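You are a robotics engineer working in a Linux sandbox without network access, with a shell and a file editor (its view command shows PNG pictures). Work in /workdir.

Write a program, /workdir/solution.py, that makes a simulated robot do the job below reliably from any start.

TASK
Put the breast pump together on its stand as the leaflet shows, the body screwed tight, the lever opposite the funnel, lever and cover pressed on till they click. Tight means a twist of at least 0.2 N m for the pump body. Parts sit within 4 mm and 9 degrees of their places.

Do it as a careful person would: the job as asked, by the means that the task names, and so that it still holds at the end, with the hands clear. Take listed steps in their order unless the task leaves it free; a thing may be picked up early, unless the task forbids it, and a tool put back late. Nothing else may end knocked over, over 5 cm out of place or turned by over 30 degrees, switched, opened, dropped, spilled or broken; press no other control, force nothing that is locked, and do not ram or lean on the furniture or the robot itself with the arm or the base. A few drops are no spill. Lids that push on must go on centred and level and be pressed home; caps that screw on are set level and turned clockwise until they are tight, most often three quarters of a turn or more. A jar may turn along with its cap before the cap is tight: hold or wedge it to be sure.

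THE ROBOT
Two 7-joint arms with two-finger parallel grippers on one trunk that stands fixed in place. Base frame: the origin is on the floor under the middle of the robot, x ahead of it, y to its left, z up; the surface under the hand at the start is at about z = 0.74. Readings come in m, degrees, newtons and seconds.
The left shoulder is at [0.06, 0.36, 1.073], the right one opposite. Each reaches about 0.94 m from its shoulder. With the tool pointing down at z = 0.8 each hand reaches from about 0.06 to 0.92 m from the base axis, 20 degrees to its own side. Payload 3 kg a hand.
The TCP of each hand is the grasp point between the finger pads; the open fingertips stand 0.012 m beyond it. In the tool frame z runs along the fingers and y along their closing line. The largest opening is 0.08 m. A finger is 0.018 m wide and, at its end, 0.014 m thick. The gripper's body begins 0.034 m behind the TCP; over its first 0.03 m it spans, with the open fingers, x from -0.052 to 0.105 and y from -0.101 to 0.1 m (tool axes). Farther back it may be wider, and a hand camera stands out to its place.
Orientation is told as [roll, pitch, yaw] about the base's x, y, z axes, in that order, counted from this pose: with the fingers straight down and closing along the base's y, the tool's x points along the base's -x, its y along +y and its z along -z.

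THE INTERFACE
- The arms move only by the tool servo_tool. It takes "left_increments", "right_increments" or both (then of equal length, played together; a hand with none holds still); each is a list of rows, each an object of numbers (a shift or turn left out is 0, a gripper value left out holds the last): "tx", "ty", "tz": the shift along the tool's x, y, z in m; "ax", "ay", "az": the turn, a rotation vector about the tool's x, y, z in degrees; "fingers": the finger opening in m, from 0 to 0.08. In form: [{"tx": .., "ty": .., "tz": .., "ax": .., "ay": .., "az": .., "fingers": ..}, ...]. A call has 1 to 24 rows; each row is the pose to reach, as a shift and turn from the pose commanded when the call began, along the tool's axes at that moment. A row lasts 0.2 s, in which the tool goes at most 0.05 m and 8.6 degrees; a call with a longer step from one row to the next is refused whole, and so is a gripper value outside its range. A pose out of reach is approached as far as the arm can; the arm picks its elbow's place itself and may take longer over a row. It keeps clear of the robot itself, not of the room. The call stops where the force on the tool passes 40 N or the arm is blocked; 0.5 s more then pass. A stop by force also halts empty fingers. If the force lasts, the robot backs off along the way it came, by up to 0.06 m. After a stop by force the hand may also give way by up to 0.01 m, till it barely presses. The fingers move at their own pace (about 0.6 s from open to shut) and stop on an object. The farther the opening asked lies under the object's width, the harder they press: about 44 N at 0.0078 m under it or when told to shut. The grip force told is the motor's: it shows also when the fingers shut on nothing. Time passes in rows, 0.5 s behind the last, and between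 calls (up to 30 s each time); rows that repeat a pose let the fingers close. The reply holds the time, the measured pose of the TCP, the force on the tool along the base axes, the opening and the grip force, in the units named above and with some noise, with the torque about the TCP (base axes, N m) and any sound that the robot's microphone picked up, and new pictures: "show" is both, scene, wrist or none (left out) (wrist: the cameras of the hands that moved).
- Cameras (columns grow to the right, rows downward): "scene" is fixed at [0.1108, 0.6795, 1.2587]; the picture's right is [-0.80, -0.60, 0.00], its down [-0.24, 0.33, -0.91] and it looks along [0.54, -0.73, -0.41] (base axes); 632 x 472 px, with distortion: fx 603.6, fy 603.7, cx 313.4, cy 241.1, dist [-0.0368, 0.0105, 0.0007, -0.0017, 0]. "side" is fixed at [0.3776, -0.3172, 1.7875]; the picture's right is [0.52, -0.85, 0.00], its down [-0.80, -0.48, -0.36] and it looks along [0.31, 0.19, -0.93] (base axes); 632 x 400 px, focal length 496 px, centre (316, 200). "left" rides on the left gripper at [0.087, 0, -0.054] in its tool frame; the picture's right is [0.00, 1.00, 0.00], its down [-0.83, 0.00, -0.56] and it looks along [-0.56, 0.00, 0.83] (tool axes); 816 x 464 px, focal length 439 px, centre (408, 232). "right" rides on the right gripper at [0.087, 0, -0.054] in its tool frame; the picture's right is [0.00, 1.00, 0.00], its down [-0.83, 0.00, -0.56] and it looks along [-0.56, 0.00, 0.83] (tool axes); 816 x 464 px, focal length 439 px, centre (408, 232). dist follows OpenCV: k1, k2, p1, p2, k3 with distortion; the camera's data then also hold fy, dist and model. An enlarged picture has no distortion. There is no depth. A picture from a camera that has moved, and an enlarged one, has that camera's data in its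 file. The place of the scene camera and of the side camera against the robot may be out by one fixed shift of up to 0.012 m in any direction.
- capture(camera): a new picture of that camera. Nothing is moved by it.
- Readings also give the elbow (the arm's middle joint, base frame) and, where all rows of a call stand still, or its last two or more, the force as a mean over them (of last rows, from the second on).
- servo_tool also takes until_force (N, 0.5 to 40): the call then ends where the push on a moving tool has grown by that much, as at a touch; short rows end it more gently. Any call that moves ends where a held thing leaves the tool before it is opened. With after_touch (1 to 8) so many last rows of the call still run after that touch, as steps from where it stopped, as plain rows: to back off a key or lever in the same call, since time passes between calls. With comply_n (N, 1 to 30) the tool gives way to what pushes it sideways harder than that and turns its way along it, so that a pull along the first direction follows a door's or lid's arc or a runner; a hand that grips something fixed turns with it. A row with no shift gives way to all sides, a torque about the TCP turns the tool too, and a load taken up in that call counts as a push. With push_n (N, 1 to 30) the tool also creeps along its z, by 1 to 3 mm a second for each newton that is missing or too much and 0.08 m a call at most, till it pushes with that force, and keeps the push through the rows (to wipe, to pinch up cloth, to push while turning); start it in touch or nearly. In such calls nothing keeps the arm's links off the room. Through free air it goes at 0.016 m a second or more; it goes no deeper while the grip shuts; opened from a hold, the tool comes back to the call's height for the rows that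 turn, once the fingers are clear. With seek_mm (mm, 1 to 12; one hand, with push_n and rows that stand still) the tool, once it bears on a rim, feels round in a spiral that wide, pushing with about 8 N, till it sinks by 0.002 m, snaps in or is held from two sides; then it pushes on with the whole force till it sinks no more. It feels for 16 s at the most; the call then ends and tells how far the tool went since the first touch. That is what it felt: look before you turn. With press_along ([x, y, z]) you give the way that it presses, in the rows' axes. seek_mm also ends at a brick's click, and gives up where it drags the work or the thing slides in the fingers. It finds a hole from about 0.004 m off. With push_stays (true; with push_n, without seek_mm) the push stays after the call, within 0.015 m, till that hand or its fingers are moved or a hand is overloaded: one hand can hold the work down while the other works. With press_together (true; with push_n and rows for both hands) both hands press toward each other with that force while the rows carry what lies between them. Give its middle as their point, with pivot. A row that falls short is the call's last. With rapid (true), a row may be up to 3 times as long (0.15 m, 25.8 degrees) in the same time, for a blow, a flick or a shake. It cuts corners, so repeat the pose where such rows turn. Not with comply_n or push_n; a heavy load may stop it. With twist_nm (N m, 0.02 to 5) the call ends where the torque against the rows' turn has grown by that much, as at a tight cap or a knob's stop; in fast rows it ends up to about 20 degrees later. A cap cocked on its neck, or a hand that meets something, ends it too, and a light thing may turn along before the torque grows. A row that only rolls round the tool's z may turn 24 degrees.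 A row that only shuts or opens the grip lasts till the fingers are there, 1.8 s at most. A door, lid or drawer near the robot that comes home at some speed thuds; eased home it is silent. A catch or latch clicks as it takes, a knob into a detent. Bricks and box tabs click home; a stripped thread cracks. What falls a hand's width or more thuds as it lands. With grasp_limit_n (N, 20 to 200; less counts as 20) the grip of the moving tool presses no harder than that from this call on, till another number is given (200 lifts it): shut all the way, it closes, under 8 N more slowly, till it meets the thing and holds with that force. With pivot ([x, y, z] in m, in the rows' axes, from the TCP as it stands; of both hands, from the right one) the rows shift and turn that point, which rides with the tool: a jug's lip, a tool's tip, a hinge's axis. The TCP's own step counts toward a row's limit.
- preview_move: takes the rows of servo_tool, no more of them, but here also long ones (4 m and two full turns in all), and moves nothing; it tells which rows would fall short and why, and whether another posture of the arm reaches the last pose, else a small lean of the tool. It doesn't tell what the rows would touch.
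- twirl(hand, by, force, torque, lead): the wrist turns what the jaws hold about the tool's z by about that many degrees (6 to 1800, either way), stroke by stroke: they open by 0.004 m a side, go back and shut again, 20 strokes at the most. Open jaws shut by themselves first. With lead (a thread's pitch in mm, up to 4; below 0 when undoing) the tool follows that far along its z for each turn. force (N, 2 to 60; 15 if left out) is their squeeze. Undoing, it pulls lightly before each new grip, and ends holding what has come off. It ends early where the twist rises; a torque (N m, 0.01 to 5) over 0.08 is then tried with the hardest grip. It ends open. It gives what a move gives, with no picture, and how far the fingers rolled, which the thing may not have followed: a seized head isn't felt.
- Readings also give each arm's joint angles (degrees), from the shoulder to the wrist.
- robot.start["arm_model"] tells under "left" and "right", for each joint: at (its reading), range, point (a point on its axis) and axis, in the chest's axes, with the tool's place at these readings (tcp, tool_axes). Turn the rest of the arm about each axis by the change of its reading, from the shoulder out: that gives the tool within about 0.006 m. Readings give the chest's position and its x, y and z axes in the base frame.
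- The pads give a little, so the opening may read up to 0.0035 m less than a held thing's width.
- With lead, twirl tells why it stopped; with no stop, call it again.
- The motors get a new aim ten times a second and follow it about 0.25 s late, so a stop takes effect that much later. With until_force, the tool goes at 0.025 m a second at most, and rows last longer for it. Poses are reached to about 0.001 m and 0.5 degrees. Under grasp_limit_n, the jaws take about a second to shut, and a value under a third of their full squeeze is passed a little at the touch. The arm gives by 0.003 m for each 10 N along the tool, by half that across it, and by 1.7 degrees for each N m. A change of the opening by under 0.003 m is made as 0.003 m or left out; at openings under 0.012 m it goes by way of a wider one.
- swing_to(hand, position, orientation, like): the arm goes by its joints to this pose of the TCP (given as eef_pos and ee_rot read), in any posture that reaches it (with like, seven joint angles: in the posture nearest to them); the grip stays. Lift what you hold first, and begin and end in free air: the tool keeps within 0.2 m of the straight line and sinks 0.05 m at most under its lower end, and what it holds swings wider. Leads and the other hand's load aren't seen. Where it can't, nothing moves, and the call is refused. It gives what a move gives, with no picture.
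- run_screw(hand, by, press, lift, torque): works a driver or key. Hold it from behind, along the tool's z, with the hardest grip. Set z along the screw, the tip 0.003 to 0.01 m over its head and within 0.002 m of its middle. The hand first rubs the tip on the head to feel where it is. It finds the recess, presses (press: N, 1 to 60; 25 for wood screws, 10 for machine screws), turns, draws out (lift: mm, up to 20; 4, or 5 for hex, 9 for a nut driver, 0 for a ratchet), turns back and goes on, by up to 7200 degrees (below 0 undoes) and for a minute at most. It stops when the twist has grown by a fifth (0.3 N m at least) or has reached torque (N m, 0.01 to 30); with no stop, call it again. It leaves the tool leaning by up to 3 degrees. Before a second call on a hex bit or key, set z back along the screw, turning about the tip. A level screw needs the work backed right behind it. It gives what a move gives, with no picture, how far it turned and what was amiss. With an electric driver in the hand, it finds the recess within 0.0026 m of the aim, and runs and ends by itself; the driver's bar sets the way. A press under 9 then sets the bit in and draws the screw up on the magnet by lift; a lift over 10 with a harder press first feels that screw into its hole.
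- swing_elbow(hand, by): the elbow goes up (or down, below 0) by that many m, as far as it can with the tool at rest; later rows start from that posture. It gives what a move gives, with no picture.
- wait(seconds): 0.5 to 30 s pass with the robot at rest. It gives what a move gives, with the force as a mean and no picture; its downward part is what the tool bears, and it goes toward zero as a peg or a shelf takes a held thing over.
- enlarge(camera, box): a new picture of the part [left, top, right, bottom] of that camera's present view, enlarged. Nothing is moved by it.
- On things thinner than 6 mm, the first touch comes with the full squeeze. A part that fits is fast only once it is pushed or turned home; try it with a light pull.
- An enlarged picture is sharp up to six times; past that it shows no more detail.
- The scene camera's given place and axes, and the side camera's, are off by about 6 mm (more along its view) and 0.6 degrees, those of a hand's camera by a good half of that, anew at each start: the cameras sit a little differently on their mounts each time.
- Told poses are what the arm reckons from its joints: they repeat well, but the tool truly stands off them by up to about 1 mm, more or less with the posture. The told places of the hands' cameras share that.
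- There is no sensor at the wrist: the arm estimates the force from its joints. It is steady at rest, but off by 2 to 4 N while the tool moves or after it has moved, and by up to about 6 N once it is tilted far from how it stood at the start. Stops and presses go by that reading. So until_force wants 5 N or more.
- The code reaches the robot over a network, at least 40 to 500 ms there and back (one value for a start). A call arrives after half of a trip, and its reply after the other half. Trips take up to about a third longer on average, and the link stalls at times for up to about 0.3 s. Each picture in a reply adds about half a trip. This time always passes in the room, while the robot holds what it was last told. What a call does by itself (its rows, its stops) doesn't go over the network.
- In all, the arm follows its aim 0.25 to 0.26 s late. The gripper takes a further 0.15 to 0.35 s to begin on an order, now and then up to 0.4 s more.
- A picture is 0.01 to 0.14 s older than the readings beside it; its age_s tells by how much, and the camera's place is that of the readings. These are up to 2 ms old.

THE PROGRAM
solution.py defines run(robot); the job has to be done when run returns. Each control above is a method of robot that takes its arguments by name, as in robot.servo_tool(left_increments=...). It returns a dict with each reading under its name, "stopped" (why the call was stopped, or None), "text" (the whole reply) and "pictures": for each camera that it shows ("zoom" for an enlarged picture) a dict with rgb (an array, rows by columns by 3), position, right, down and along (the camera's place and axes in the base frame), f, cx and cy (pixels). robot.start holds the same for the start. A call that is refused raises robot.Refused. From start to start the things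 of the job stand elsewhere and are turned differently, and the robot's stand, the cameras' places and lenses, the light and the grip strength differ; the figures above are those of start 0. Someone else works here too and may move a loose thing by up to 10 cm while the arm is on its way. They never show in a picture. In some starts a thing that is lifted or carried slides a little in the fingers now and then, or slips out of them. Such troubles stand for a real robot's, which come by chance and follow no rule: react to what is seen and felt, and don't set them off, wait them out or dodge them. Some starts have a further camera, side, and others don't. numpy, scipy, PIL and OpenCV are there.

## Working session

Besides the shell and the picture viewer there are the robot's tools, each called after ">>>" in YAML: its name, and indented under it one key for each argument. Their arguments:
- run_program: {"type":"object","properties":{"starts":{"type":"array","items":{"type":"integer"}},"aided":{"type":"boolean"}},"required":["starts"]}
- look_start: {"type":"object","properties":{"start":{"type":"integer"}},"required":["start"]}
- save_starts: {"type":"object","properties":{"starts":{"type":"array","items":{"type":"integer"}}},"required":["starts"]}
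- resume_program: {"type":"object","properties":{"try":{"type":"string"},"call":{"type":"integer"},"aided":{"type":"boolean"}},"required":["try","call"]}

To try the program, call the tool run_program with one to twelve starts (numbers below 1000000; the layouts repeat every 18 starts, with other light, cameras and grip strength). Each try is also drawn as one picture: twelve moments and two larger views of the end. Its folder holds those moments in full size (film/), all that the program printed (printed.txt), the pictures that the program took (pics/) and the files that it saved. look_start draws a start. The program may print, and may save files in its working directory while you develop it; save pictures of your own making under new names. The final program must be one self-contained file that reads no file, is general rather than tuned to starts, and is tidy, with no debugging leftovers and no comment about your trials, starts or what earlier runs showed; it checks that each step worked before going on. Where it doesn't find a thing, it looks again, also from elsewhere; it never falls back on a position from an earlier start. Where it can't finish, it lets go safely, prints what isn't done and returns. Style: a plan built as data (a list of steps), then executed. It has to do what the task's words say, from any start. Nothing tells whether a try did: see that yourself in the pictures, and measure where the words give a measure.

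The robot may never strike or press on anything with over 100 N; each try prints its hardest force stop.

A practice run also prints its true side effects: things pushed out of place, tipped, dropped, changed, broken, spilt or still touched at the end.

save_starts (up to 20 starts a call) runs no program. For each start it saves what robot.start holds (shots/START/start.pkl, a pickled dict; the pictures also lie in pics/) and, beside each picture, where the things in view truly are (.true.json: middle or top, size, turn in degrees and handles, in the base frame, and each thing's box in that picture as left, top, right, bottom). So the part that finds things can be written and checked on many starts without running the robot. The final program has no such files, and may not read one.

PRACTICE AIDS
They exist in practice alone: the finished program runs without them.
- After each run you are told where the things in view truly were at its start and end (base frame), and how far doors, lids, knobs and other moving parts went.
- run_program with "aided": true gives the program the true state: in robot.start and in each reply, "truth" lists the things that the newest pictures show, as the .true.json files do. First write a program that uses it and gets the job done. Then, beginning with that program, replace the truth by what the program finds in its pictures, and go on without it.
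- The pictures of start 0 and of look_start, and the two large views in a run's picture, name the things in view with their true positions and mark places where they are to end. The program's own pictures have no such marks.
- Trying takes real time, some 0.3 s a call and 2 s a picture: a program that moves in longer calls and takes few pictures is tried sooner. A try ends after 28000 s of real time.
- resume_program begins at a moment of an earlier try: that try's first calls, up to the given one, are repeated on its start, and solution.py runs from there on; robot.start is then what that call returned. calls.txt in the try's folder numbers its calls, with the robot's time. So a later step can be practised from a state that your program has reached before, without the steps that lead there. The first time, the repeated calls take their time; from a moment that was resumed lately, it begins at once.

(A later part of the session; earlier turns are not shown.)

```bash
cd /workdir && cat src/i_job.py src/z_plan.py
```

```text
# ------------------------------------------------------------------ putting the parts together

def above(height):
    return frame(height * MM * Z)


@dataclass
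class Seat:
    """Where a part belongs on another, in mm.

    The part travels `depth` once the two overlap, and is let go `short` of its place, the fingers opening to
    `release` at least. Fingertips that are `span` apart can press on its face at the height `top`. In its place
    it can lean by `play` degrees.
    """
    onto: str
    place: np.ndarray
    depth: float
    top: float
    span: float = 0
    short: float = 0
    release: float = 0
    thread: float = 0
    play: float = 3.2
    clicks: bool = False
    keyed: bool = False
    slanted: bool = False


SEATS = {
    "bottle": Seat("stand", above(12), 34, 94, span=20),
    "valve": Seat("bottle", above(82), 12, 24),
    "body": Seat("bottle", above(81), 25, 80, span=26, short=6, thread=7, play=5.5),
    "diaphragm": Seat("body", above(64), 16, 24, span=26),
    "stem": Seat("diaphragm", above(4.3), 20, 45.7),
    "lever": Seat("body", above(70), 43, 22.8, span=20, release=74, clicks=True, keyed=True),
    "funnel": Seat("body", PORT @ above(-18), 18, 59, span=40, play=6.5, slanted=True),
    "cushion": Seat("funnel", above(14), 45, 44, span=36, short=7, slanted=True),
    "cover": Seat("funnel", above(53), 6, 24, clicks=True, slanted=True),
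}
SAG = frame(np.array([1.3, 0, 19.1]) * MM) @ turn(Y, 5.5) @ above(-18)  # the funnel's play in the port
FLANKS = np.array([-95, 95])
PITCH, PORT_ASIDE = 3, 38
SIDE_RUN_UP = 0.135
LIGHT_PUSH, FIRM_PUSH, TIGHT = 6, 32, 0.45


def crowding(hand, postures, worker_joints):
    """The cost of the postures' nearness to the other arm."""
    return 6 * np.exp(-hand.arm.gaps(postures, hand.other.cloud(worker_joints)) / 0.012)


class Assembly(Handling):
    def __init__(self, robot):
        self.fitter = None
        super().__init__(robot)

    def set_out(self, name):
        """Sets the stand where both hands can work on it."""
        if name not in self.things:
            raise Setback(f"the {name} isn't found")
        part = self.things[name]
        goal = self.free_spot(part)
        log("spot", goal[:3, 3], part.centre)
        if norm((goal - part.pose)[:3, 3]) > 5 * MM or part.pose[2, 2] < 0.99:
            hand, tool, joints = self.fetch(name, goal @ SPINS, self.hands)
            self.lay_down(hand, tool, joints)
            self.inspect(hand, part)
        if part.pose[2, 2] < 0.99:
            raise Setback(f"the {name} isn't upright")
        part.pose = frame(np.r_[part.centre[:2], TABLE])
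        self.pump.append(name)

    # -------------------------------------------------------------- measuring at the pump

    def column(self, but=None):
        """What stands upright in the stand, from the top down and put back at its known height; or else the stand."""
        for thing in self.built(1)[::-1]:
            thing.pose = frame((TABLE + SEATS["bottle"].place[2, 3] - self.things["bottle"].pose[2, 3]) * Z) @ thing.pose
        names = [name for name in self.pump[:0:-1] if name != but and not SEATS[name].slanted]
        return [self.things[name] for name in names or ["stand"]]

    def hanging(self, but=None):
        """The funnel with what is on it. It has play of its own."""
        return [self.things[name] for name in self.pump[:0:-1] if name != but and SEATS[name].slanted]

    def goal(self, name, out=0):
        return self.things[SEATS[name].onto].pose @ SEATS[name].place @ above(out)

    def home(self, name):
        """Where a part comes to rest once it is let go."""
        return self.goal(name) @ (SAG if name == "funnel" else above(SEATS[name].thread * (name not in self.pump)))

    def offset(self, name, place):
        """How far a part is above a place and beside it, in mm, and by how many degrees it is askew."""
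        pose = inv(place) @ self.things[name].pose
        askew = norm(difference(np.eye(4), pose)[1]) if SEATS[name].keyed else angle(pose[:3, 2], Z)
        return np.array([pose[2, 3] / MM, norm(pose[:2, 3]) / MM, askew])

    def within(self, name, out, beside, askew):
        return (np.abs(self.offset(name, self.home(name))) < (out, beside, askew)).all()

    def assume_home(self, name):
        part, home = self.things[name], self.home(name)
        part.pose = frame(home[:3, 3], (turn_onto(part.pose[:3, 2], home[:3, 2]) @ part.pose)[:3, :3])

    def locate_pump(self, views):
        """Fits the pump, as a whole, to the views. Returns its parts."""
        whole = self.hanging() + self.column()
        foot = whole[-1].pose
        spins = [turn(Z, spin, foot[:3, 3]) @ upright(foot) @ inv(foot) for spin in (OUTWARD if len(whole) > 2 else [0])]
        found = refit(whole, IN_STAND, views, self.things.values(), nudges(4 * MM) + spins[:5], 0.66)
        if found < 0.42:
            found = refit(whole, IN_STAND, views, self.things.values(), nudges(10 * MM) + spins[5:], 0.55)
        _S["found"] = [found]  # dev
        if found < 0.33:
            log("lost", found, shot(views, whole, self))
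            raise Setback("the pump isn't where it was")
        return whole

    def glance(self, hand):
        """Finds the pump again from above, after the body has been turned."""
        if self.offset("body", self.goal("body"))[0] < 0:
            self.assume_home("body")
        column = self.column()
        views = self.close_views([hand], np.vstack([thing.points for thing in column]))
        was = column[0].pose  # dev
        self.locate_pump(views)
        log("glance", _S.get("found"), (column[0].pose - was)[:3, 3] * 1000, difference(was, column[0].pose)[1], self.offset("body", self.goal("body")), shot(views, column, self))

    def measure(self, hands, focus):
        """Fits the first hand's load and the pump to close views from the hands."""
        part, points = hands[0].load, np.vstack([thing.points for thing in self.column() + self.hanging()])
        views = self.close_views(hands, np.vstack([part.points, points[norm(points - focus) < 0.07]]))
        top, hold = self.column()[0], hands[0].hold  # dev
        was = top.pose  # dev
        self.check_load(hands[0], views)
        fit([([part], LOOSE), (self.locate_pump(views), IN_STAND)], views, self.things.values(), 2 * MM, rounds=2)
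        log("measure", _S["found"], "pump", (top.pose - was)[:3, 3] * 1000, difference(was, top.pose)[1], angle(self.column()[-1].pose[:3, 2], Z), "hold", (inv(hands[0].tool) @ part.pose - hold)[:3, 3] * 1000, shot(views, [part] + self.column() + self.hanging(), self))
        hands[0].take_on(part)

    def locate_on_pump(self, name, views):
        """Fits the pump, and then a part at its seat, to the views. Returns the support for the part."""
        part, others = self.things[name], self.things.values()
        self.assume_home(name)
        self.locate_pump(views)
        groups = [([part], ON_SEAT), (self.column(name), IN_STAND)]
        if hanging := self.hanging(name):
            funnel = hanging[-1].pose
            sags = [turn_onto(funnel[:3, 2], place[:3, 2], funnel[:3, 3]) for place in (self.home("funnel"), self.goal("funnel"))]
            found = refit(hanging, ON_SEAT, views, others, [np.eye(4)] + sags)
            _S["found"] += [found, self.offset("funnel", self.home("funnel"))]  # dev
            groups.append((hanging, ON_SEAT))
        self.assume_home(name)
        astray = nudges(2.5 * MM) + [above(out) for out in (4, -4, 9)]
        astray += [turn(Z, spin) for spin in ([] if part.shape.round else OUTWARD[1:])]
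        astray += [above(tilt / 2) @ turn(axis, tilt, part.shape.centre) for tilt in (14, 28) for axis in (X, Y, -X, -Y)]
        home = part.pose
        found = refit([part], ON_SEAT, views, others, home @ np.array(astray) @ inv(part.pose), 0.66)
        if found < 0.5:
            tilts = [np.eye(4)] + [turn(spin[:3, 0], tilt) for tilt in (15, 35) for spin in SPINS[::8]]
            perched = [home @ above(out) @ tilt for tilt in tilts for out in np.arange(8, SEATS[name].depth + 9, 8)]
            found = refit([part], LOOSE, views, others, np.array([part.pose] + perched) @ inv(part.pose), 0.66)
        fit(groups, views, others, 2 * MM, rounds=2)
        return found

    def review(self, name, hand):
        """Measures how a part sits on the pump. While that looks odd, the other hand looks from further sides."""
        part, views = self.things[name], []
        self.assume_home(name)
        points = part.points
        shown = np.vstack([points, self.things[SEATS[name].onto].points])
        for _ in range(3):
            views = self.close_views(self.onlookers(hand, points, hand.joints[None], views), shown) + views[1:]
            found = self.locate_on_pump(name, views)
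            log("review", name, found, _S["found"], self.offset(name, self.home(name)), share_of(["table", "white"], part, views[0], colour_labels(views[0])), shot(views, [part] + self.column() + self.hanging(), self))
            if found > 0.5 and self.within(name, 4, 2.8, 6.5):
                break
        tru(self, name, SEATS[name].onto, "body", "bottle")  # dev
        pale = part.shape.colour != "white" and share_of(["table", "white"], part, views[0], colour_labels(views[0])) > 0.85
        if found < 0.3 or pale:
            raise self.lost(part, "isn't on the pump")

    def onlookers(self, hand, points, postures, earlier_views=()):
        hand.busy = True
        return [hand] + [hand.other] * self.watch(hand.other, points, postures, earlier_views)

    # -------------------------------------------------------------- fitting a part

    def insert(self, name):
        """Puts a part in its place. One that isn't seen on the table may be at its seat already."""
        self.things.setdefault(name, Thing(SHAPES[name], self.home(name)))
        seat, hands = SEATS[name], [self.fitter] if SEATS[name].slanted else self.hands
        if self.holder() or not self.within(name, 14, 7, 20):
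            hand = self.put_in(name, hands)
        else:
            hand, tool, joints = self.pressing(name, hands)
            self.travel(hand, backed(tool, HOVER), joints, 0.08)
        for presses in range(4):
            self.review(name, hand)
            if self.is_home(name, presses):
                self.pump.append(name)
                self.clicks = 0
                return
            if self.within(name, *((14, 7, 20) if presses < 2 else (5, 5, 11))):
                self.press(name, hand, FIRM_PUSH if seat.clicks else LIGHT_PUSH + 2)
            else:
                hand = self.put_in(name, hands)
        raise Setback(f"the {name} doesn't sit right")

    def is_home(self, name, presses):
        seat = SEATS[name]
        if seat.clicks:
            return self.clicks or (presses > 1 and self.within(name, 1.2, 2.5, 7))
        return self.within(name, *((3.3, 4, 7.5) if presses > 1 else (3 if seat.thread else 2.3, 2.8, seat.play)))

    def put_in(self, name, hands):
        """Fetches a part, lines it up with its seat, puts it in and lets go. Returns the hand that did it."""
        part, seat = self.things[name], SEATS[name]
        try:
            hand, tool, joints = self.fetch(name, self.goal(name, seat.short) @ SPINS[:1 if seat.keyed else None], hands)
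        except Unreachable:
            if self.within(name, 25, 15, 45):
                del self.things[name]
            elif self.fitter and norm(part.centre - self.things["stand"].centre) < 0.16:
                self.make_room(part)
            raise
        axis = self.goal(name)[:3, 2]
        line = np.array([frame((out - seat.short) * MM * axis) @ tool for out in (seat.depth + 18, 0, seat.depth + 50)])
        postures = hand.arm.solve(line, joints)[0]
        self.travel(hand, line[2], postures[2])
        if seat.slanted:
            self.back_up(hand, postures)
        hands = [hand] if seat.slanted else self.onlookers(hand, carry(self.goal(name, seat.depth / 2), part.shape.points), postures)
        hand.move(line[0])
        self.line_up(name, hands)

        def remaining():
            return self.offset(name, self.goal(name, seat.short))[0] * MM

        axis, unloaded, self.clicks = self.goal(name)[:3, 2], hand.force, 0
        hand.slide(frame(-remaining() * axis) @ hand.aim, 2.5 * MM, until_force=15)
        if not self.clicks:
            force, beyond = (FIRM_PUSH, 8 * MM) if seat.clicks else (LIGHT_PUSH, 3 * MM)
            self.push(hand, -axis, force, unloaded, remaining() + beyond)
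        log("pushed", self.clicks, self.offset(name, self.goal(name, seat.short)))
        if not self.clicks:
            hand.slide(hand.tool, 3 * MM)
            self.measure(hands, part.centre)
            log("seen", self.offset(name, self.goal(name, seat.short)))
            if remaining() > 6 * MM:
                hand.slide(frame((seat.depth + 10) * MM * axis) @ hand.aim, 5 * MM)
                raise Setback(f"the {name} caught on its way in")
        hand.let_go(opening=seat.release * MM)
        if seat.slanted:
            self.unbrace(hand.other)
        return hand

    def line_up(self, name, hands):
        """Brings the held part before its seat, till the pictures show it in line."""
        part, hand, out = self.things[name], hands[0], SEATS[name].depth + 7
        for lap in range(5):
            self.measure(hands, self.goal(name, out)[:3, 3])
            goal = self.goal(name, out)
            if not SEATS[name].keyed:
                goal = frame(goal[:3, 3], (turn_onto(part.pose[:3, 2], goal[:3, 2]) @ part.pose)[:3, :3])
            log("line up", difference(part.pose, goal)[0] * 1000, difference(part.pose, goal)[1])
            settled = lap and close_to(part.pose, goal, 1.5, 2)
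            if not close_to(part.pose, goal, 30, 15):
                break
            hand.move(goal @ inv(part.pose) @ hand.aim, 6 * MM)
            if settled:
                return
        raise Setback(f"the {name} can't be lined up")

    def pressing(self, name, hands):
        """The hand, pose and posture before it that best put the fingertips just over a part."""
        seat, part = SEATS[name], self.things[name]
        proud = carry(inv(self.home(name)), part.points)[:, 2].max() / MM
        tools = self.home(name) @ SPINS @ grip_pose(max(proud, seat.top) + 4, 0, 0, 12)
        choices = []
        for hand in hands:
            joints, costs = self.appraise(hand, tools, seat.span * MM, np.zeros(len(tools)), self.cloud(part), 0)
            choices += zip(costs + np.abs(joints - hand.joints).max(1) / 100, itertools.repeat(hand), tools, joints)
        cost, *best = cheapest(choices)
        if not np.isfinite(cost):
            raise Setback(f"the {name} can't be reached")
        return best

    def press(self, name, hand, force):
        """Presses a part home with the fingertips."""
        seat, (hand, tool, joints) = SEATS[name], self.pressing(name, [hand])
        self.travel(hand, backed(tool, 0.04), joints, seat.span * MM)
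        if seat.slanted:
            self.back_up(hand, hand.arm.solve(tool[None], joints)[0])
        unloaded = hand.force
        hand.slide(tool, 5 * MM, until_force=15)
        self.push(hand, tool[:3, 2], force, unloaded, 0.022)
        hand.draw_back(HOVER)
        if seat.slanted:
            self.unbrace(hand.other)

    # -------------------------------------------------------------- holding the bottle and turning the body

    def side_holds(self, hand, bearings, cloud):
        """Poses that hold the bottle from the side, pointing along the bearings; their postures and costs."""
        waist = frame(spot(self.things["bottle"].pose, 60 * MM * Z))
        tools = np.array([waist @ grip_pose(0, around, -63, 8) for around in bearings])
        joints, costs = self.appraise(hand, tools, 0.07, np.zeros(len(tools)), cloud, 5 * MM, SIDE_RUN_UP)
        return tools, hand.arm.solve(tools, joints)[0], costs

    def brace(self, hand, bearings, worker_joints):
        bearings, asides = np.array([(around + aside, aside) for around in bearings for aside in range(-18, 19, 6)]).T
        tools, joints, costs = self.side_holds(hand, bearings, self.cloud(*self.built()))
        costs += (asides / 15) ** 2 + crowding(hand, joints, worker_joints)
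        cost, tool, joints = cheapest(zip(costs, tools, joints))
        log("brace", hand.name, bearings[np.argmin(costs)], asides[np.argmin(costs)], cost, hand.arm.gaps(joints[None], hand.other.cloud(worker_joints)) * 1000)
        if not np.isfinite(cost):
            raise Setback("there is no room to hold the bottle")
        hand.other.busy = True
        self.travel(hand, *hand.arm.behind(tool, joints, SIDE_RUN_UP), 0.07)
        self.close_on(hand, tool, 0.053, SHAPES["bottle"])
        hand.busy = True

    def back_up(self, hand, postures):
        """Has the other hand hold the bottle, with a finger behind it, while this one works on the port."""
        self.brace(hand.other, self.port_bearing() + FLANKS, postures)

    def unbrace(self, hand):
        hand.let_go(SIDE_RUN_UP, 0.071)

    def make_room(self, part):
        """Slides the pump away from a part that lies under it."""
        self.travel(self.fitter, self.rest(self.fitter))
        self.back_up(self.fitter, self.fitter.joints)
        holder, cloud = self.fitter.other, self.cloud(*self.built())
        points, obstacles = np.vstack([thing.points for thing in self.built()]), cKDTree(cloud)
        shifts = np.array([frame(0.06 * spin[:3, 0]) for spin in SPINS[::2]])
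        costs = [-100 * norm((carry(shift, points) - part.centre)[:, :2]).min()
                 if obstacles.query(carry(shift, points))[0].min() > 6 * MM else np.inf for shift in shifts]
        costs = self.appraise(holder, shifts @ holder.aim, 0.07, costs, cloud, 5 * MM, SIDE_RUN_UP)[1]
        cost, shift = cheapest(zip(costs, shifts))
        log("shift", cost, shift[:3, 3])
        if np.isfinite(cost):
            holder.move(shift @ holder.aim, 5 * MM)
            for thing in self.built():
                thing.pose = shift @ thing.pose
        self.unbrace(holder)

    def grip_ring(self, hand, way, arounds=(0, 180)):
        """Takes the body from above, so that the wrist has the most room to turn that way: 1 is clockwise."""
        body = self.things["body"]
        if hand.load:
            hand.let_go(0.05)
        grasps = np.array([grip_pose(66, around, 0, 3.5) for around in arounds])
        joints, costs = hand.arm.solve(backed(body.pose @ grasps, 0.05))
        reached = np.isfinite(costs) & (hand.arm.roll_room(joints, -way) > 4)
        k = np.argmax(np.where(reached, hand.arm.roll_room(joints, way), -1))
        self.travel(hand, backed(body.pose @ grasps[k], 0.05), joints[k], 0.064)
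        self.glance(hand)
        self.close_on(hand, upright(body.pose @ above(66)) @ above(-66) @ grasps[k], 0.05, body.shape)
        hand.take_on(body)

    def stroke(self, hand, degrees, lead=0, lean=0, step=12):
        """Rolls the hand clockwise. It sinks by `lean` mm at once, and by `lead` mm for each turn."""
        rolls = np.linspace(0, degrees, int(abs(degrees) / step) + 2)
        return hand.servo([above(-lean - lead * roll / 360) @ hand.aim @ turn(Z, roll) for roll in rolls])

    def turn_body(self, hand, degrees, **sinking):
        way = np.sign(degrees)
        while degrees * way > 3:
            if not hand.load or hand.arm.roll_room(hand.joints, way) < min(abs(degrees), 100):
                self.grip_ring(hand, way)
            part = way * np.clip(hand.arm.roll_room(hand.joints, way), 3, abs(degrees))
            self.stroke(hand, part, **sinking)
            log("stroke", part, hand.force, hand.torque, hand.joints)
            degrees -= part

    def port_bearing(self):
        return bearing(self.things["body"].pose[:3, 0])

    def screwing(self):
        """The hand that best holds the bottle while the other turns the body, and the bearing that it points along."""
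        centre, choices = frame(self.things["body"].pose[:3, 3]), []
        for holder in self.hands:
            holding, costs = self.side_holds(holder, AROUND, self.cloud(*self.built()))[1:]
            starts = np.array([centre @ grip_pose(66, around + PORT_ASIDE + 180, 0, 3.5) for around in AROUND])
            joints, awkward = holder.other.arm.solve(starts)
            costs += awkward + np.maximum(70 - holder.other.arm.roll_room(joints, 1), 0) / 10
            choices += [(costs[k] + crowding(holder, holding[[k]], joints[k])[0], holder, around)
                        for k, around in enumerate(AROUND)]
        return cheapest(choices)[1:]

    def screw(self, name):
        """Runs the body down its thread, then holds the bottle and twists, till it has proved tight twice in a row.

        The bottle may turn along while it isn't held, and the grippers leave each other little room while it is.
        """
        holder, around = self.screwing()
        hand, firm = holder.other, 0
        least = max(self.offset(name, self.goal(name))[0] + 0.5, 1) * 360 / PITCH
        log("screw", 0, holder.name, around, least)
        for _ in range(12):
            self.travel(holder, self.rest(holder))
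            self.turn_body(hand, least + (self.port_bearing() - least - around - PORT_ASIDE) % 360, lead=PITCH, lean=2)
            self.grip_ring(hand, 1, [180])
            self.brace(holder, [around], hand.joints)
            firm, least = firm + 1 if self.tighten(hand, holder) else 0, 120
            self.unbrace(holder)
            hand.let_go(0.05)
            if firm == 2:
                break
        self.review(name, hand)
        if firm < 2 or not self.within(name, 2.5, 3.5, 5):
            raise Setback(f"the {name} hasn't gone down its thread")

    def tighten(self, hand, holder):
        """Turns on in short strokes. Tells whether the arms, at rest, bore a firm twist after two of them."""
        unloaded, firm = hand.torque - holder.torque, 0
        for _ in range(8):
            if self.stroke(hand, 7.5, PITCH, step=4) or holder.width < holder.girth - 8 * MM:
                break
            firm += (hand.torque - holder.torque - unloaded)[2] / 2 > TIGHT
            log("tighten", firm, 0, (hand.torque - holder.torque - unloaded)[2] / 2, hand.torque[2], holder.torque[2], hand.force, holder.width * 1000)
            tru(self, "body", "bottle")  # dev
            if firm == 2:
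                return True
        return False

    def face(self, name):
        """Turns the pump in its stand so that one hand can work on the port while the other holds the bottle."""
        body, choices = self.things[name], []
        cloud = self.cloud(*(thing for part, thing in self.things.items() if part not in (*FIXTURES, "cushion", "cover")))
        for hand in self.hands:
            holding, costs = self.side_holds(hand.other, AROUND, cloud)[1:]
            far = sum(not np.isfinite(self.taking(hand, part, grasps_of(part).seating)[1].min())
                      for part, seat in SEATS.items() if seat.slanted and part in self.things)
            for k, side in itertools.product(np.flatnonzero(np.isfinite(costs)), FLANKS):
                port = frame(body.pose[:3, 3]) @ turn(Z, AROUND[k] + side) @ PORT
                tools = np.array([port @ grip_pose(50, around, 0, 0) for around in AROUND[::3]])
                joints, awkward = hand.arm.solve(tools)
                drawn, more = hand.arm.solve(backed(tools, 0.1), joints)
                overhang = max(0.1 - self.inland(spot(port, 0.1 * Z))[0], 0)
                cost = costs[k] + np.sort(awkward + more)[1] / 2 + 3 * far + 25 * overhang
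                cost += crowding(hand.other, holding[[k]], np.vstack([joints, drawn]))[0]
                choices.append((cost, hand, AROUND[k] + side))
                _S.setdefault("face", []).append((cost, hand.name, wrap(AROUND[k] + side), side, costs[k], np.sort(awkward + more)[1] / 2, far))  # dev
        cost, self.fitter, around = cheapest(choices)
        log("face", cost, self.fitter.name, around, self.port_bearing())
        hand = min(self.hands, key=lambda hand: norm(hand.tool[:3, 3] - body.centre))
        self.travel(hand.other, self.rest(hand.other))
        self.turn_body(hand, wrap(self.port_bearing() - around))
        if hand.load:
            hand.let_go()
            self.glance(hand)

    def straighten(self, name):
        """Presses on the pump from above if the work on the port has left it leaning in its stand."""
        if angle(self.things["bottle"].pose[:3, 2], Z) > 1.8:
            hand = self.pressing("lever", self.hands)[0]
            self.press("lever", hand, LIGHT_PUSH + 6)
            self.review(name, hand)

    # -------------------------------------------------------------- after a setback, and at the end

    def step_back(self):
        """Lets go of the pump and draws both hands back. A part that is carried stays in its hand."""
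        for hand in sorted(self.hands, key=lambda hand: hand.load is not None):
            hand.slide(hand.tool, 5 * MM)
            if hand.girth and (hand.load is None or hand.load in self.built()):
                hand.let_go(0.12, min(hand.width + 0.018, 0.08))
            else:
                hand.draw_back(0.06)

    def get_ready(self, setbacks):
        """After a setback, finds everything anew; but a part that is still in the hand first gets another try."""
        for hand in self.hands:
            hand.busy = False
        if setbacks:
            self.step_back()
        if not self.things or (setbacks and not (self.holder() and setbacks % 2)):
            if self.holder():
                self.put_aside(self.holder())
            self.survey()

    def clear_away(self):
        if self.holder():
            self.put_aside(self.holder())
        for hand in self.hands:
            self.travel(hand, self.rest(hand))


PLAN = [
    (Assembly.set_out, "stand"),
    (Assembly.insert, "bottle"),
    (Assembly.insert, "valve"),
    (Assembly.insert, "body"),
    (Assembly.screw, "body"),
    (Assembly.face, "body"),
    (Assembly.insert, "diaphragm"),
    (Assembly.insert, "stem"),
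    (Assembly.insert, "lever"),
    (Assembly.insert, "funnel"),
    (Assembly.insert, "cushion"),
    (Assembly.insert, "cover"),
    (Assembly.straighten, "cover"),
]
ATTEMPTS = 8


def carry_out(job, plan):
    """Works through the plan, going back to any part that has come off again. Returns the steps left undone."""
    done, setbacks, attempts = 0, 0, [0] * len(plan)
    done = _S["done"]  # dev
    while done < len(plan) and attempts[done] < ATTEMPTS:
        attempts[done] += 1
        try:
            job.get_ready(setbacks)
            done = next((k for k in range(done) if plan[k][1] not in job.pump), done)
            action, name = plan[done]
            _S["done"] = done  # dev
            log("STEP", action.__name__, name, setbacks)
            action(job, name)
            done, setbacks = done + 1, 0
        except Setback as setback:
            log("SETBACK", setback)
            print(f"Setback: {setback}")
            setbacks += 1
    return plan[done:]


def run(robot):
    job = Assembly(robot)
    undone = carry_out(job, PLAN)
    with suppress(Setback):
        if undone:
            job.step_back()
        job.clear_away()
    if undone:
        print("Not done:", ", ".join(f"{action.__name__} {name}" for action, name in undone))
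    else:
        print("The pump is put together.")
```

```bash
cd /workdir && cat src/f_hand.py src/g_scene.py
```

```text
# ------------------------------------------------------------------ the hands

HOVER = 0.075


class Setback(Exception):
    """Something didn't go as planned. The step is tried again after a fresh look."""


class Unreachable(Setback):
    """No hand can take a part from where it lies."""


class Refusal(Setback):
    """The robot refused a call, and nothing moved."""


def straight(start, end, stride):
    shift, spin = difference(start, end)
    count = int(max(norm(shift) / stride, norm(spin) / min(8, 600 * stride))) + 1
    return [start @ twist(np.r_[shift, spin * DEG] * (k + 1) / count) for k in range(count)]


def between(start, end, step):
    return np.linspace(start, end, int(np.abs(end - start).max() / step) + 2)[1:]


def close_to(pose, other, millimetres, degrees):
    shift, spin = difference(pose, other)
    return norm(shift) < millimetres * MM and norm(spin) < degrees


class Hand:
    """An arm with its gripper and its camera.

    `aim` is the pose last commanded and `tool` the one read. `load` is the part carried, `hold` its pose in the
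    tool's axes, and `girth` the free width of what is gripped. A hand that is `busy` doesn't make way.
    `mishaps` are the poses at which a grip has failed.
    """

    def __init__(self, call, name, start):
        self.call, self.name, self.side = call, name, 1 if name == "left" else -1
        self.arm = Arm(start["arm_model"][name], frame(start["chest position"], np.transpose(start["chest axes"])))
        self.camera, self.other, self.busy, self.mishaps = Camera(), None, False, []
        self.load, self.hold, self.girth = None, None, 0
        self.read(start)
        self.aim = self.tool
        self.finder = View(start["pictures"][name], self.camera)
        self.eye = inv(self.tool) @ self.finder.told

    def read(self, reply):
        position, angles, self.joints, self.width, self.force, self.torque = (
            np.array(reply[f"{self.name}_{key}"], float)
            for key in ("eef_pos", "ee_rot", "joint angles", "grip_width", "contact_force", "ft_torque"))
        self.squeeze = reply[f"{self.name}_grasp_force"]  # dev
        self.force = np.array(reply.get(f"{self.name}_mean force", self.force), float)
        self.tool = tool_pose(position, angles)
        if self.load:
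            self.load.pose = self.tool @ self.hold
            if self.load.shape.soft and self.girth > 0.02:
                squeezed, across = min((self.width + 0.5 * MM) / self.girth, 1), unit(self.hold[1] * (1, 1, 0, 0))
                self.load.squash = np.eye(4) - (1 - squeezed) * np.outer(across, across)

    def take_on(self, thing):
        self.load, self.hold = thing, inv(self.tool) @ thing.pose

    def forget(self):
        if self.load:
            self.load.squash = np.eye(4)
        self.load = None

    def servo(self, poses, opening=None, **options):
        """Runs through the poses, a row each. Returns why the arm stopped early, or None."""
        for first in range(0, len(poses), 20):
            batch = poses[first:first + 20]
            rows = [dict(zip(("tx", "ty", "tz", "ax", "ay", "az"), np.concatenate(difference(self.aim, pose)).tolist()))
                    for pose in batch]
            if opening is not None:
                rows[0]["fingers"] = float(opening)
            stopped = self.call("servo_tool", **{f"{self.name}_increments": rows}, **options)["stopped"]
            if stopped:
                return stopped
            self.aim = batch[-1]
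        return None

    def slide(self, goal, stride=0.03, **options):
        return self.servo(straight(self.aim, goal, stride), **options)

    def move(self, goal, stride=0.03, **options):
        """Goes straight to a pose in free air."""
        for _ in range(3):
            stopped = self.slide(goal, stride, **options)
            if stopped:
                raise Setback(f"the {self.name} arm was stopped: {stopped}")
            if close_to(self.tool, goal, 2, 1):
                return
            self.servo([self.aim])
            if close_to(self.tool, goal, 2, 1):
                return
            self.aim = self.tool
        if not close_to(self.tool, goal, 5, 2.5):
            raise Setback(f"the {self.name} arm fell short")

    def go(self, joints):
        """Goes to a posture. Rows let the elbow wander when the tool turns far, so such ways are swung."""
        tools = self.arm.tools(between(self.joints, joints, 1.5))
        far = not close_to(self.tool, tools[-1], 500, 20) or abs(joints[2] - self.joints[2]) > 15
        try:
            stopped = self.swing(tools[-1], joints) if far else self.follow(tools)
        except Refusal:
            stopped = self.follow(tools)
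        if stopped:
            raise Setback(f"the {self.name} arm was stopped: {stopped}")

    def swing(self, tool, joints):
        stopped = self.call("swing_to", hand=self.name, position=tool[:3, 3].tolist(),
                            orientation=tool_angles(tool).tolist(), like=joints.tolist())["stopped"]
        self.aim = self.tool if stopped else tool
        return stopped

    def follow(self, tools):
        rows = [self.aim]
        for tool, following in zip(tools, [*tools[1:], None]):
            if following is None or not close_to(rows[-1], following, 39, 7.9):
                rows += straight(rows[-1], tool, 0.04)
        return self.servo(rows[1:])

    def grip(self, girth, shape):
        """Shuts the fingers. A stop by force halts them, so they are then told again."""
        self.girth = girth
        if all(self.servo([self.aim], 0, grasp_limit_n=30 if shape.soft else 200) for _ in range(2)):
            raise Setback(f"the {self.name} hand's fingers are blocked")

    def open(self, width):
        self.forget()
        self.girth = 0
        self.servo([self.aim], width)

    def draw_back(self, distance):
        self.slide(self.arm.behind(self.aim, self.joints, 0.02)[0], 0.01)
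        self.slide(self.arm.behind(self.aim, self.joints, distance - 0.02)[0])
        self.busy = False

    def let_go(self, distance=HOVER, opening=0):
        """Takes the strain off the arm, opens the fingers and draws them back."""
        if not close_to(self.aim, self.tool, 1, 1):
            self.slide(self.tool, 3 * MM)
        self.open(max(opening, eased(self.girth), eased(self.width + 2 * MM)))
        self.draw_back(distance)

    def hull(self):
        """Points on the gripper and its load, in the tool's axes."""
        points = [thing.points for thing in gripper(np.eye(4), self.width)]
        if self.load:
            points.append(carry(self.hold, self.load.shape.points))
        return thinned(np.vstack(points), 0.02)

    def cloud(self, joints=None):
        """Points on the whole arm, as it stands or in another posture."""
        joints = np.atleast_2d(self.joints if joints is None else joints)
        ball = unit(np.array([corner for corner in box(*[(-1, 0, 1)] * 3) if any(corner)], float))
        links = self.arm.spheres(joints)[:, :, None] + Arm.RADII[:, None, None] * ball
        return np.vstack([links.reshape(-1, 3), carry(self.arm.tools(joints), self.hull()).reshape(-1, 3)])

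    def unseen(self, shape, grasps):
        """For each grasp, the share of the shape that would be out of the camera's view."""
        local = carry(inv(grasps @ self.eye), shape.points[::len(shape.points) // 40])
        return (np.abs(local[..., :2]) * self.finder.f > local[..., 2:] * self.finder.size / 2).any(-1).mean(1)

    def as_view(self, picture, play):
        return View(picture, self.camera, fingers(self.tool, self.width) + gripper(self.other.tool, self.other.width), play)

    def look(self):
        return self.as_view(self.call("capture", camera=self.name)["pictures"][self.name], POSTURE)

    def zoom(self, points, border=12 * MM, play=FIXED):
        """An enlarged view of some points."""
        self.finder.told, self.finder.nudge, size = self.tool @ self.eye, np.eye(4), self.finder.size
        pixels, depth = self.finder.project(points)
        spread = border * self.finder.f / np.median(depth)
        low, high = np.clip(pixels.min(0) - spread, 0, size), np.clip(pixels.max(0) + spread, 0, size)
        span = size * np.clip(((high - low) / size).max(), 1 / 6, 1)
        corner = np.clip((low + high - span) / 2, 0, size - span)
        reply = self.call("enlarge", camera=self.name, box=np.r_[corner, corner + span].astype(int).tolist())
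        return self.as_view(reply["pictures"]["zoom"], play)


# ------------------------------------------------------------------ the bench: what is where, and ways through it

REST = (0.40, 0.44, 1.13)
# Places to look from, for the left hand: x, y, pitch and yaw. The right hand mirrors them.
LOOKOUTS = [(0.38, 0.2, 8, 0), (0.6, 0.2, 10, 70), (0.72, 0.3, 0, 5), (0.68, 0.5, 5, -30), (0.52, 0.52, 8, -90),
            (0.6, 0.24, 12, -125)]
MORE_LOOKOUTS = [(0.4, 0.25, 10, -75), (0.3, 0.18, 20, -15), (0.33, 0.42, 10, 20), (0.42, 0.4, 5, 95),
                 (0.72, 0.42, 0, 45), (0.72, 0.5, 0, -75)]
OUTWARD = sorted(range(-168, 181, 12), key=abs)
# What is sought, how, and the least merit of a match. What is still missing at the end may have fallen over.
SEARCHES = [(["leaflet"], resting_poses, 1.05), (["block", "post", "stand"], resting_poses, 1.05),
            (list(SHAPES), resting_poses, 1.3), (list(SHAPES), tumbled_poses, 1.0)]


class Bench:
    def __init__(self, robot):
        self.robot, self.clicks = robot, 0
        self.things, self.pump, self.table_top, self.alarms = {}, [], None, []
        self.hands = left, right = [Hand(self.call, name, robot.start) for name in ("left", "right")]
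        left.other, right.other = right, left

    def call(self, control, **arguments):
        try:
            reply = getattr(self.robot, control)(**arguments)
        except self.robot.Refused as refusal:
            raise Refusal(f"{control} was refused: {refusal}") from refusal
        if "out of reach" in reply["text"] and not reply["stopped"]:
            reply["stopped"] = "out of reach"
        for hand in self.hands if "left_eef_pos" in reply else ():
            hand.read(reply)
            if reply["stopped"]:
                hand.aim = hand.tool
        self.clicks += any(sound in reply["text"].partition("heard")[2] for sound in ("snap", "click"))
        if "left the tool" in (reply["stopped"] or ""):
            self.call("wait", seconds=1)
        for hand in self.hands:
            if hand.load and hand.width < 0.25 * hand.girth:
                raise self.lost(hand.load, "has slipped out of the fingers")
        return reply

    def lost(self, part, how):
        """Forgets where a part is, and returns the setback."""
        name = next(name for name, thing in self.things.items() if thing is part)
        if name not in self.pump:
            del self.things[name]
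        for hand in self.hands:
            if hand.load is part:
                hand.forget()
                hand.girth = min(hand.girth, hand.width)
        return Setback(f"the {name} {how}")

    def cloud(self, *without):
        """Points on all that stands on the table."""
        skipped = list(without) + [hand.load for hand in self.hands]
        return np.vstack([np.zeros((1, 3))] + [thing.points for thing in self.things.values() if thing not in skipped])

    def inland(self, points):
        """How far points are from the table's edge."""
        cells = (np.atleast_2d(points)[:, :2] - CORNER) / CELL
        return ndimage.map_coordinates(self.table_top, cells.T[::-1], order=0)

    def built(self, first=0):
        return [self.things[name] for name in self.pump[first:]]

    # -------------------------------------------------------------- moving

    def clearances(self, hand, path, obstacles):
        """For each posture, the room round the arm, its gripper and its load."""
        hull = hand.hull()
        points = np.concatenate([hand.arm.spheres(path), carry(hand.arm.tools(path), hull)], axis=1)
        room = np.minimum(obstacles.query(points, distance_upper_bound=0.13)[0], points[..., 2] - TABLE)
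        return np.minimum((room - np.r_[Arm.RADII, np.zeros(len(hull))]).min(1), 0.06)

    def waypoints(self, hand, ends):
        """The two postures, some near each of them, and the hand's rest."""
        arm, tools = hand.arm, hand.arm.tools(ends)
        shifted = [arm.solve(poses, ends)[0] for distance in (0.06, 0.13, 0.2, 0.28)
                   for poses in (frame(distance * Z) @ tools, backed(tools, distance))]
        bent = [np.clip(ends + sign * 15 * np.eye(7)[k], arm.low, arm.high) for k in (0, 1, 3, 4, 5) for sign in (-1, 1)]
        return np.vstack([ends, *shifted, *bent, arm.solve(self.rest(hand)[None])[0]])

    def way(self, hand, joints):
        """The corners of a short and clear path to a posture, or None. A leg is checked once it looks best."""
        obstacles = cKDTree(np.vstack([thinned(self.cloud(), 8 * MM), hand.other.cloud()]))
        stops = self.waypoints(hand, np.array([hand.joints, joints]))
        at_ends = self.clearances(hand, stops[:2], obstacles).min()
        needed = min(0.035, at_ends - 0.2 * abs(at_ends) - 3 * MM)
        costs, checked = 20 + norm(stops - stops[:, None]), set()
        while True:
            route, following = [0], dijkstra(costs, indices=1, return_predecessors=True)[1]
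            while following[route[-1]] >= 0:
                route.append(following[route[-1]])
            legs = {tuple(sorted(leg)) for leg in zip(route, route[1:])} - checked
            if not legs:
                return stops[route[1:]] if route[1:] else None
            checked |= legs
            for a, b in legs:
                room = self.clearances(hand, between(stops[a], stops[b], 3), obstacles)
                costs[[a, b], [b, a]] += 300 * np.maximum(0.045 - room, 0).sum() if room.min() >= needed else np.inf

    def travel(self, hand, goal, joints=None, opening=None):
        """Takes a hand to a pose, clear of everything. The other hand makes way if it has to and may."""
        (joints,), (awkward,) = hand.arm.solve(goal[None], joints)
        if not np.isfinite(awkward):
            raise Setback(f"a place is out of the {hand.name} arm's reach")
        crowded = self.clearances(hand, joints[None], cKDTree(hand.other.cloud()))[0] < 0.055
        path = self.way(hand, joints)
        if (crowded or path is None) and not hand.other.busy:
            was_busy, hand.busy = hand.busy, True
            self.travel(hand.other, self.rest(hand.other))
            hand.busy, path = was_busy, self.way(hand, joints)
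        if path is None:
            raise Setback(f"no clear way for the {hand.name} arm")
        for stop in path:
            hand.go(stop)
        hand.move(goal, opening=opening)

    def rest(self, hand):
        return tool_pose(np.multiply(REST, (1, hand.side, 1)))

    def appraise(self, hand, tools, openings, costs, cloud, least=2.5 * MM, run_up=0.045):
        """Adds to each pose's cost what it takes to come at it along the tool's z. Also gives the postures before."""
        joints, costs = np.zeros((len(tools), 7)), np.array(costs, float)
        openings, obstacles = np.broadcast_to(openings, len(tools)), cKDTree(cloud)
        apart = norm(cloud - tools[:, :3, 3].mean(0))
        near = np.vstack([cloud[apart < 0.08], thinned(cloud[(apart >= 0.08) & (apart < 0.235 + run_up)], 7 * MM)])

        def charge(live, room, floor, scale):
            costs[live] += np.where(room > floor, np.exp((floor - np.maximum(room, floor)) / scale), np.inf)

        for mishap in hand.mishaps:
            costs += 5 * (np.abs((tools - mishap)[:, :3] * (1, 1, 1, 25)).max((1, 2)) < 0.5)
        live = np.isfinite(costs)
        for room, floor, scale in zip(table_room(tools[live], openings[live]), (2 * MM, 7 * MM), (2 * MM, 8 * MM)):
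            charge(live, room, floor, scale)
        live = np.isfinite(costs)
        there, awkward = hand.arm.solve(tools[live])
        joints[live], before = hand.arm.solve(backed(tools[live], HOVER), there)
        costs[live] += (awkward + before) / 2
        spheres = hand.arm.spheres(there)
        room = np.min([obstacles.query(spheres, distance_upper_bound=0.12)[0], spheres[..., 2] - TABLE,
                       norm(spheres - hand.other.arm.points[0]) - Arm.RADII[0] - 0.04], axis=0)
        charge(live, (room - Arm.RADII).min(1), 5 * MM, 0.01)
        for back in np.arange(0, run_up, 0.022):
            live = np.isfinite(costs)
            tips, palm = finger_room(backed(tools[live], back), openings[live], near)
            charge(live, tips, least, 2 * max(least, 0) + MM)
            charge(live, palm, least + 3 * MM, 8 * MM)
        return joints, costs

    # -------------------------------------------------------------- looking

    def tour(self, lookouts):
        views = []
        for x, y, pitch, yaw in lookouts:
            for hand in self.hands:
                lookout = tool_pose((x, y * hand.side, 1.15), (0, pitch, yaw * hand.side))
                if np.isfinite(hand.arm.solve(lookout[None])[1][0]):
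                    self.travel(hand, lookout, opening=0.08)
                    views.append(hand.look())
        return views

    def survey(self):
        """Finds everything anew. The first survey also settles how the cameras sit on the hands."""
        first, views = not self.things, self.tour(LOOKOUTS)
        anchors = [(pad, hand.zoom(pad.points)) for hand in self.hands
                   for pad in fingers(hand.tool, hand.width, PAD)] if first else []
        if not self.recognise(views, anchors):
            self.recognise(views + self.tour(MORE_LOOKOUTS), anchors)

    def recognise(self, views, anchors):
        cameras, before = [hand.camera for hand in self.hands] if anchors else [], self.things
        if anchors:
            fit([], [view for _, view in anchors], reach=10 * MM, cameras=cameras, anchors=anchors, rounds=4)
            for view in views:
                view.play = slack(2, 2, 0.3, 0.3)
        overview, found = Overview(views), {}
        unmoved = {name: thing for name, thing in before.items() if not overview.misses(thing)}
        for names, guesses, least in SEARCHES:
            missing = [name for name in names if name not in found]
            found |= find(missing, guesses, least, overview, list(found.values()))
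            if self.pump and names[-1] == "stand":
                self.follow_stand(found.get("stand"), views)
                found |= {name: before[name] for name in self.pump if overview.misses(before[name]) < 2}
            if anchors and missing and len(found) > 2:
                for view in views:
                    view.play = POSTURE
                fit([([thing], resting_slack(thing)) for thing in found.values()], views, reach=8 * MM, spacing=2,
                    cameras=cameras, anchors=anchors)
        fallen = [name in found and norm(found[name].centre - before[name].centre) > 0.03 for name in self.pump]
        del self.pump[(fallen + [True]).index(True):]
        self.things = {name: thing for name, thing in (unmoved | found).items() if thing.points[:, 2].min() < TABLE + 0.04}
        self.things |= {name: before[name] for name in self.pump}
        self.table_top = ndimage.distance_transform_edt(overview.top) * CELL
        log("survey", {n: (t.centre * 1000).round().tolist() + [round(angle(t.pose[:3, 2], Z))] for n, t in found.items()}, [difference(np.eye(4), h.camera.mount) for h in self.hands])
        return len(self.things) == len(SHAPES)

    def follow_stand(self, seen, views):
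        """Finds what is built again, where the stand has been seen."""
        stand, *column = self.built()
        stand.pose = frame(np.r_[(seen or stand).centre[:2], TABLE])
        if column:
            foot = column[0].pose
            shift = frame((stand.centre - foot[:3, 3]) * (1, 1, 0)) @ upright(foot) @ inv(foot)
            spins = [turn(Z, spin, stand.centre) @ shift for spin in OUTWARD]
            refit(column, IN_STAND, views, [stand], spins if "body" in self.pump else spins[:1], enough=1)

    def close_views(self, hands, points):
        return [hand.zoom(points, 10 * MM, POSTURE if k else FIXED) for k, hand in enumerate(hands)]

    def inspect(self, hand, part):
        """Takes a close look at a part and at what is round it. Tells whether it lies as expected."""
        view, expected = hand.look(), part.pose
        labels = colour_labels(view)
        for thing in self.things.values():
            cleared = any(norm(thing.centre - place) < 5 * MM for place in self.alarms)
            if thing is not part and not cleared and vanished(thing, view, labels):
                self.alarms.append(thing.centre)
                log("changed", shot([view], list(self.things.values()), self))
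                raise self.lost(thing, "has been moved")
        view, foot = hand.zoom(part.points), frame(np.r_[part.centre[:2], TABLE])
        other_rests = [foot @ turn(Z, spin) @ rest @ inv(part.pose) for rest in part.shape.rests
                       for spin in ([0] if part.shape.round and abs(rest[2, 2]) > 0.999 else AROUND[::2])]
        found = refit([part], resting_slack(part), [view], self.things.values(), nudges(4 * MM))
        if found < 0.5:
            found = refit([part], LYING, [view], self.things.values(), nudges(10 * MM) + other_rests)
        log("inspect", found, part.centre * 1000, shot([view], [part], self))
        if found < 0.38:
            raise self.lost(part, "isn't where it was")
        return close_to(expected, part.pose, 8, 15)

    def watch(self, hand, points, worker_joints, earlier_views):
        """Brings a free hand's camera to where it sees some points past the other arm. Tells if it could."""
        target, worker = points.mean(0), hand.other
        tools = np.array([frame(target) @ turn(Z, around) @ turn(Y, 90 + slope) @ turn(Z, 90) @ frame(-distance * Z)
                          @ inv(hand.eye) for around in AROUND for slope in (15, 25, 35) for distance in (0.3, 0.37)])
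        joints, costs = hand.arm.solve(tools)
        live = np.flatnonzero(np.isfinite(costs))
        room = self.clearances(hand, joints[live], cKDTree(np.vstack([self.cloud(), worker.cloud(worker_joints)])))
        costs[live[room < 0.05]] = np.inf
        working = worker.arm.tools(worker_joints[:1])[0]
        for k in np.flatnonzero(np.isfinite(costs)):
            eye = (tools[k] @ hand.eye)[:3, 3]
            hidden = np.any([thing.hides(points[::25], eye) for thing in gripper(working, worker.width)], axis=0)
            costs[k] += 5 * hidden.mean() + 2 * (unit(eye - target) @ unit((working @ worker.eye)[:3, 3] - target)) ** 2
            costs[k] += 10 * sum(angle(eye - target, view.pose[:3, 3] - target) < 30 for view in earlier_views)
            costs[k] += np.abs(joints[k] - hand.joints).max() / 200
        best = np.argmin(costs)
        log("watch", hand.name, costs[best], tools[best][:3, 3], tool_angles(tools[best]))
        if np.isfinite(costs[best]) and not close_to(hand.tool, tools[best], 25, 4):
            self.travel(hand, tools[best], joints[best], 0.08)
        return bool(np.isfinite(costs[best]))
```

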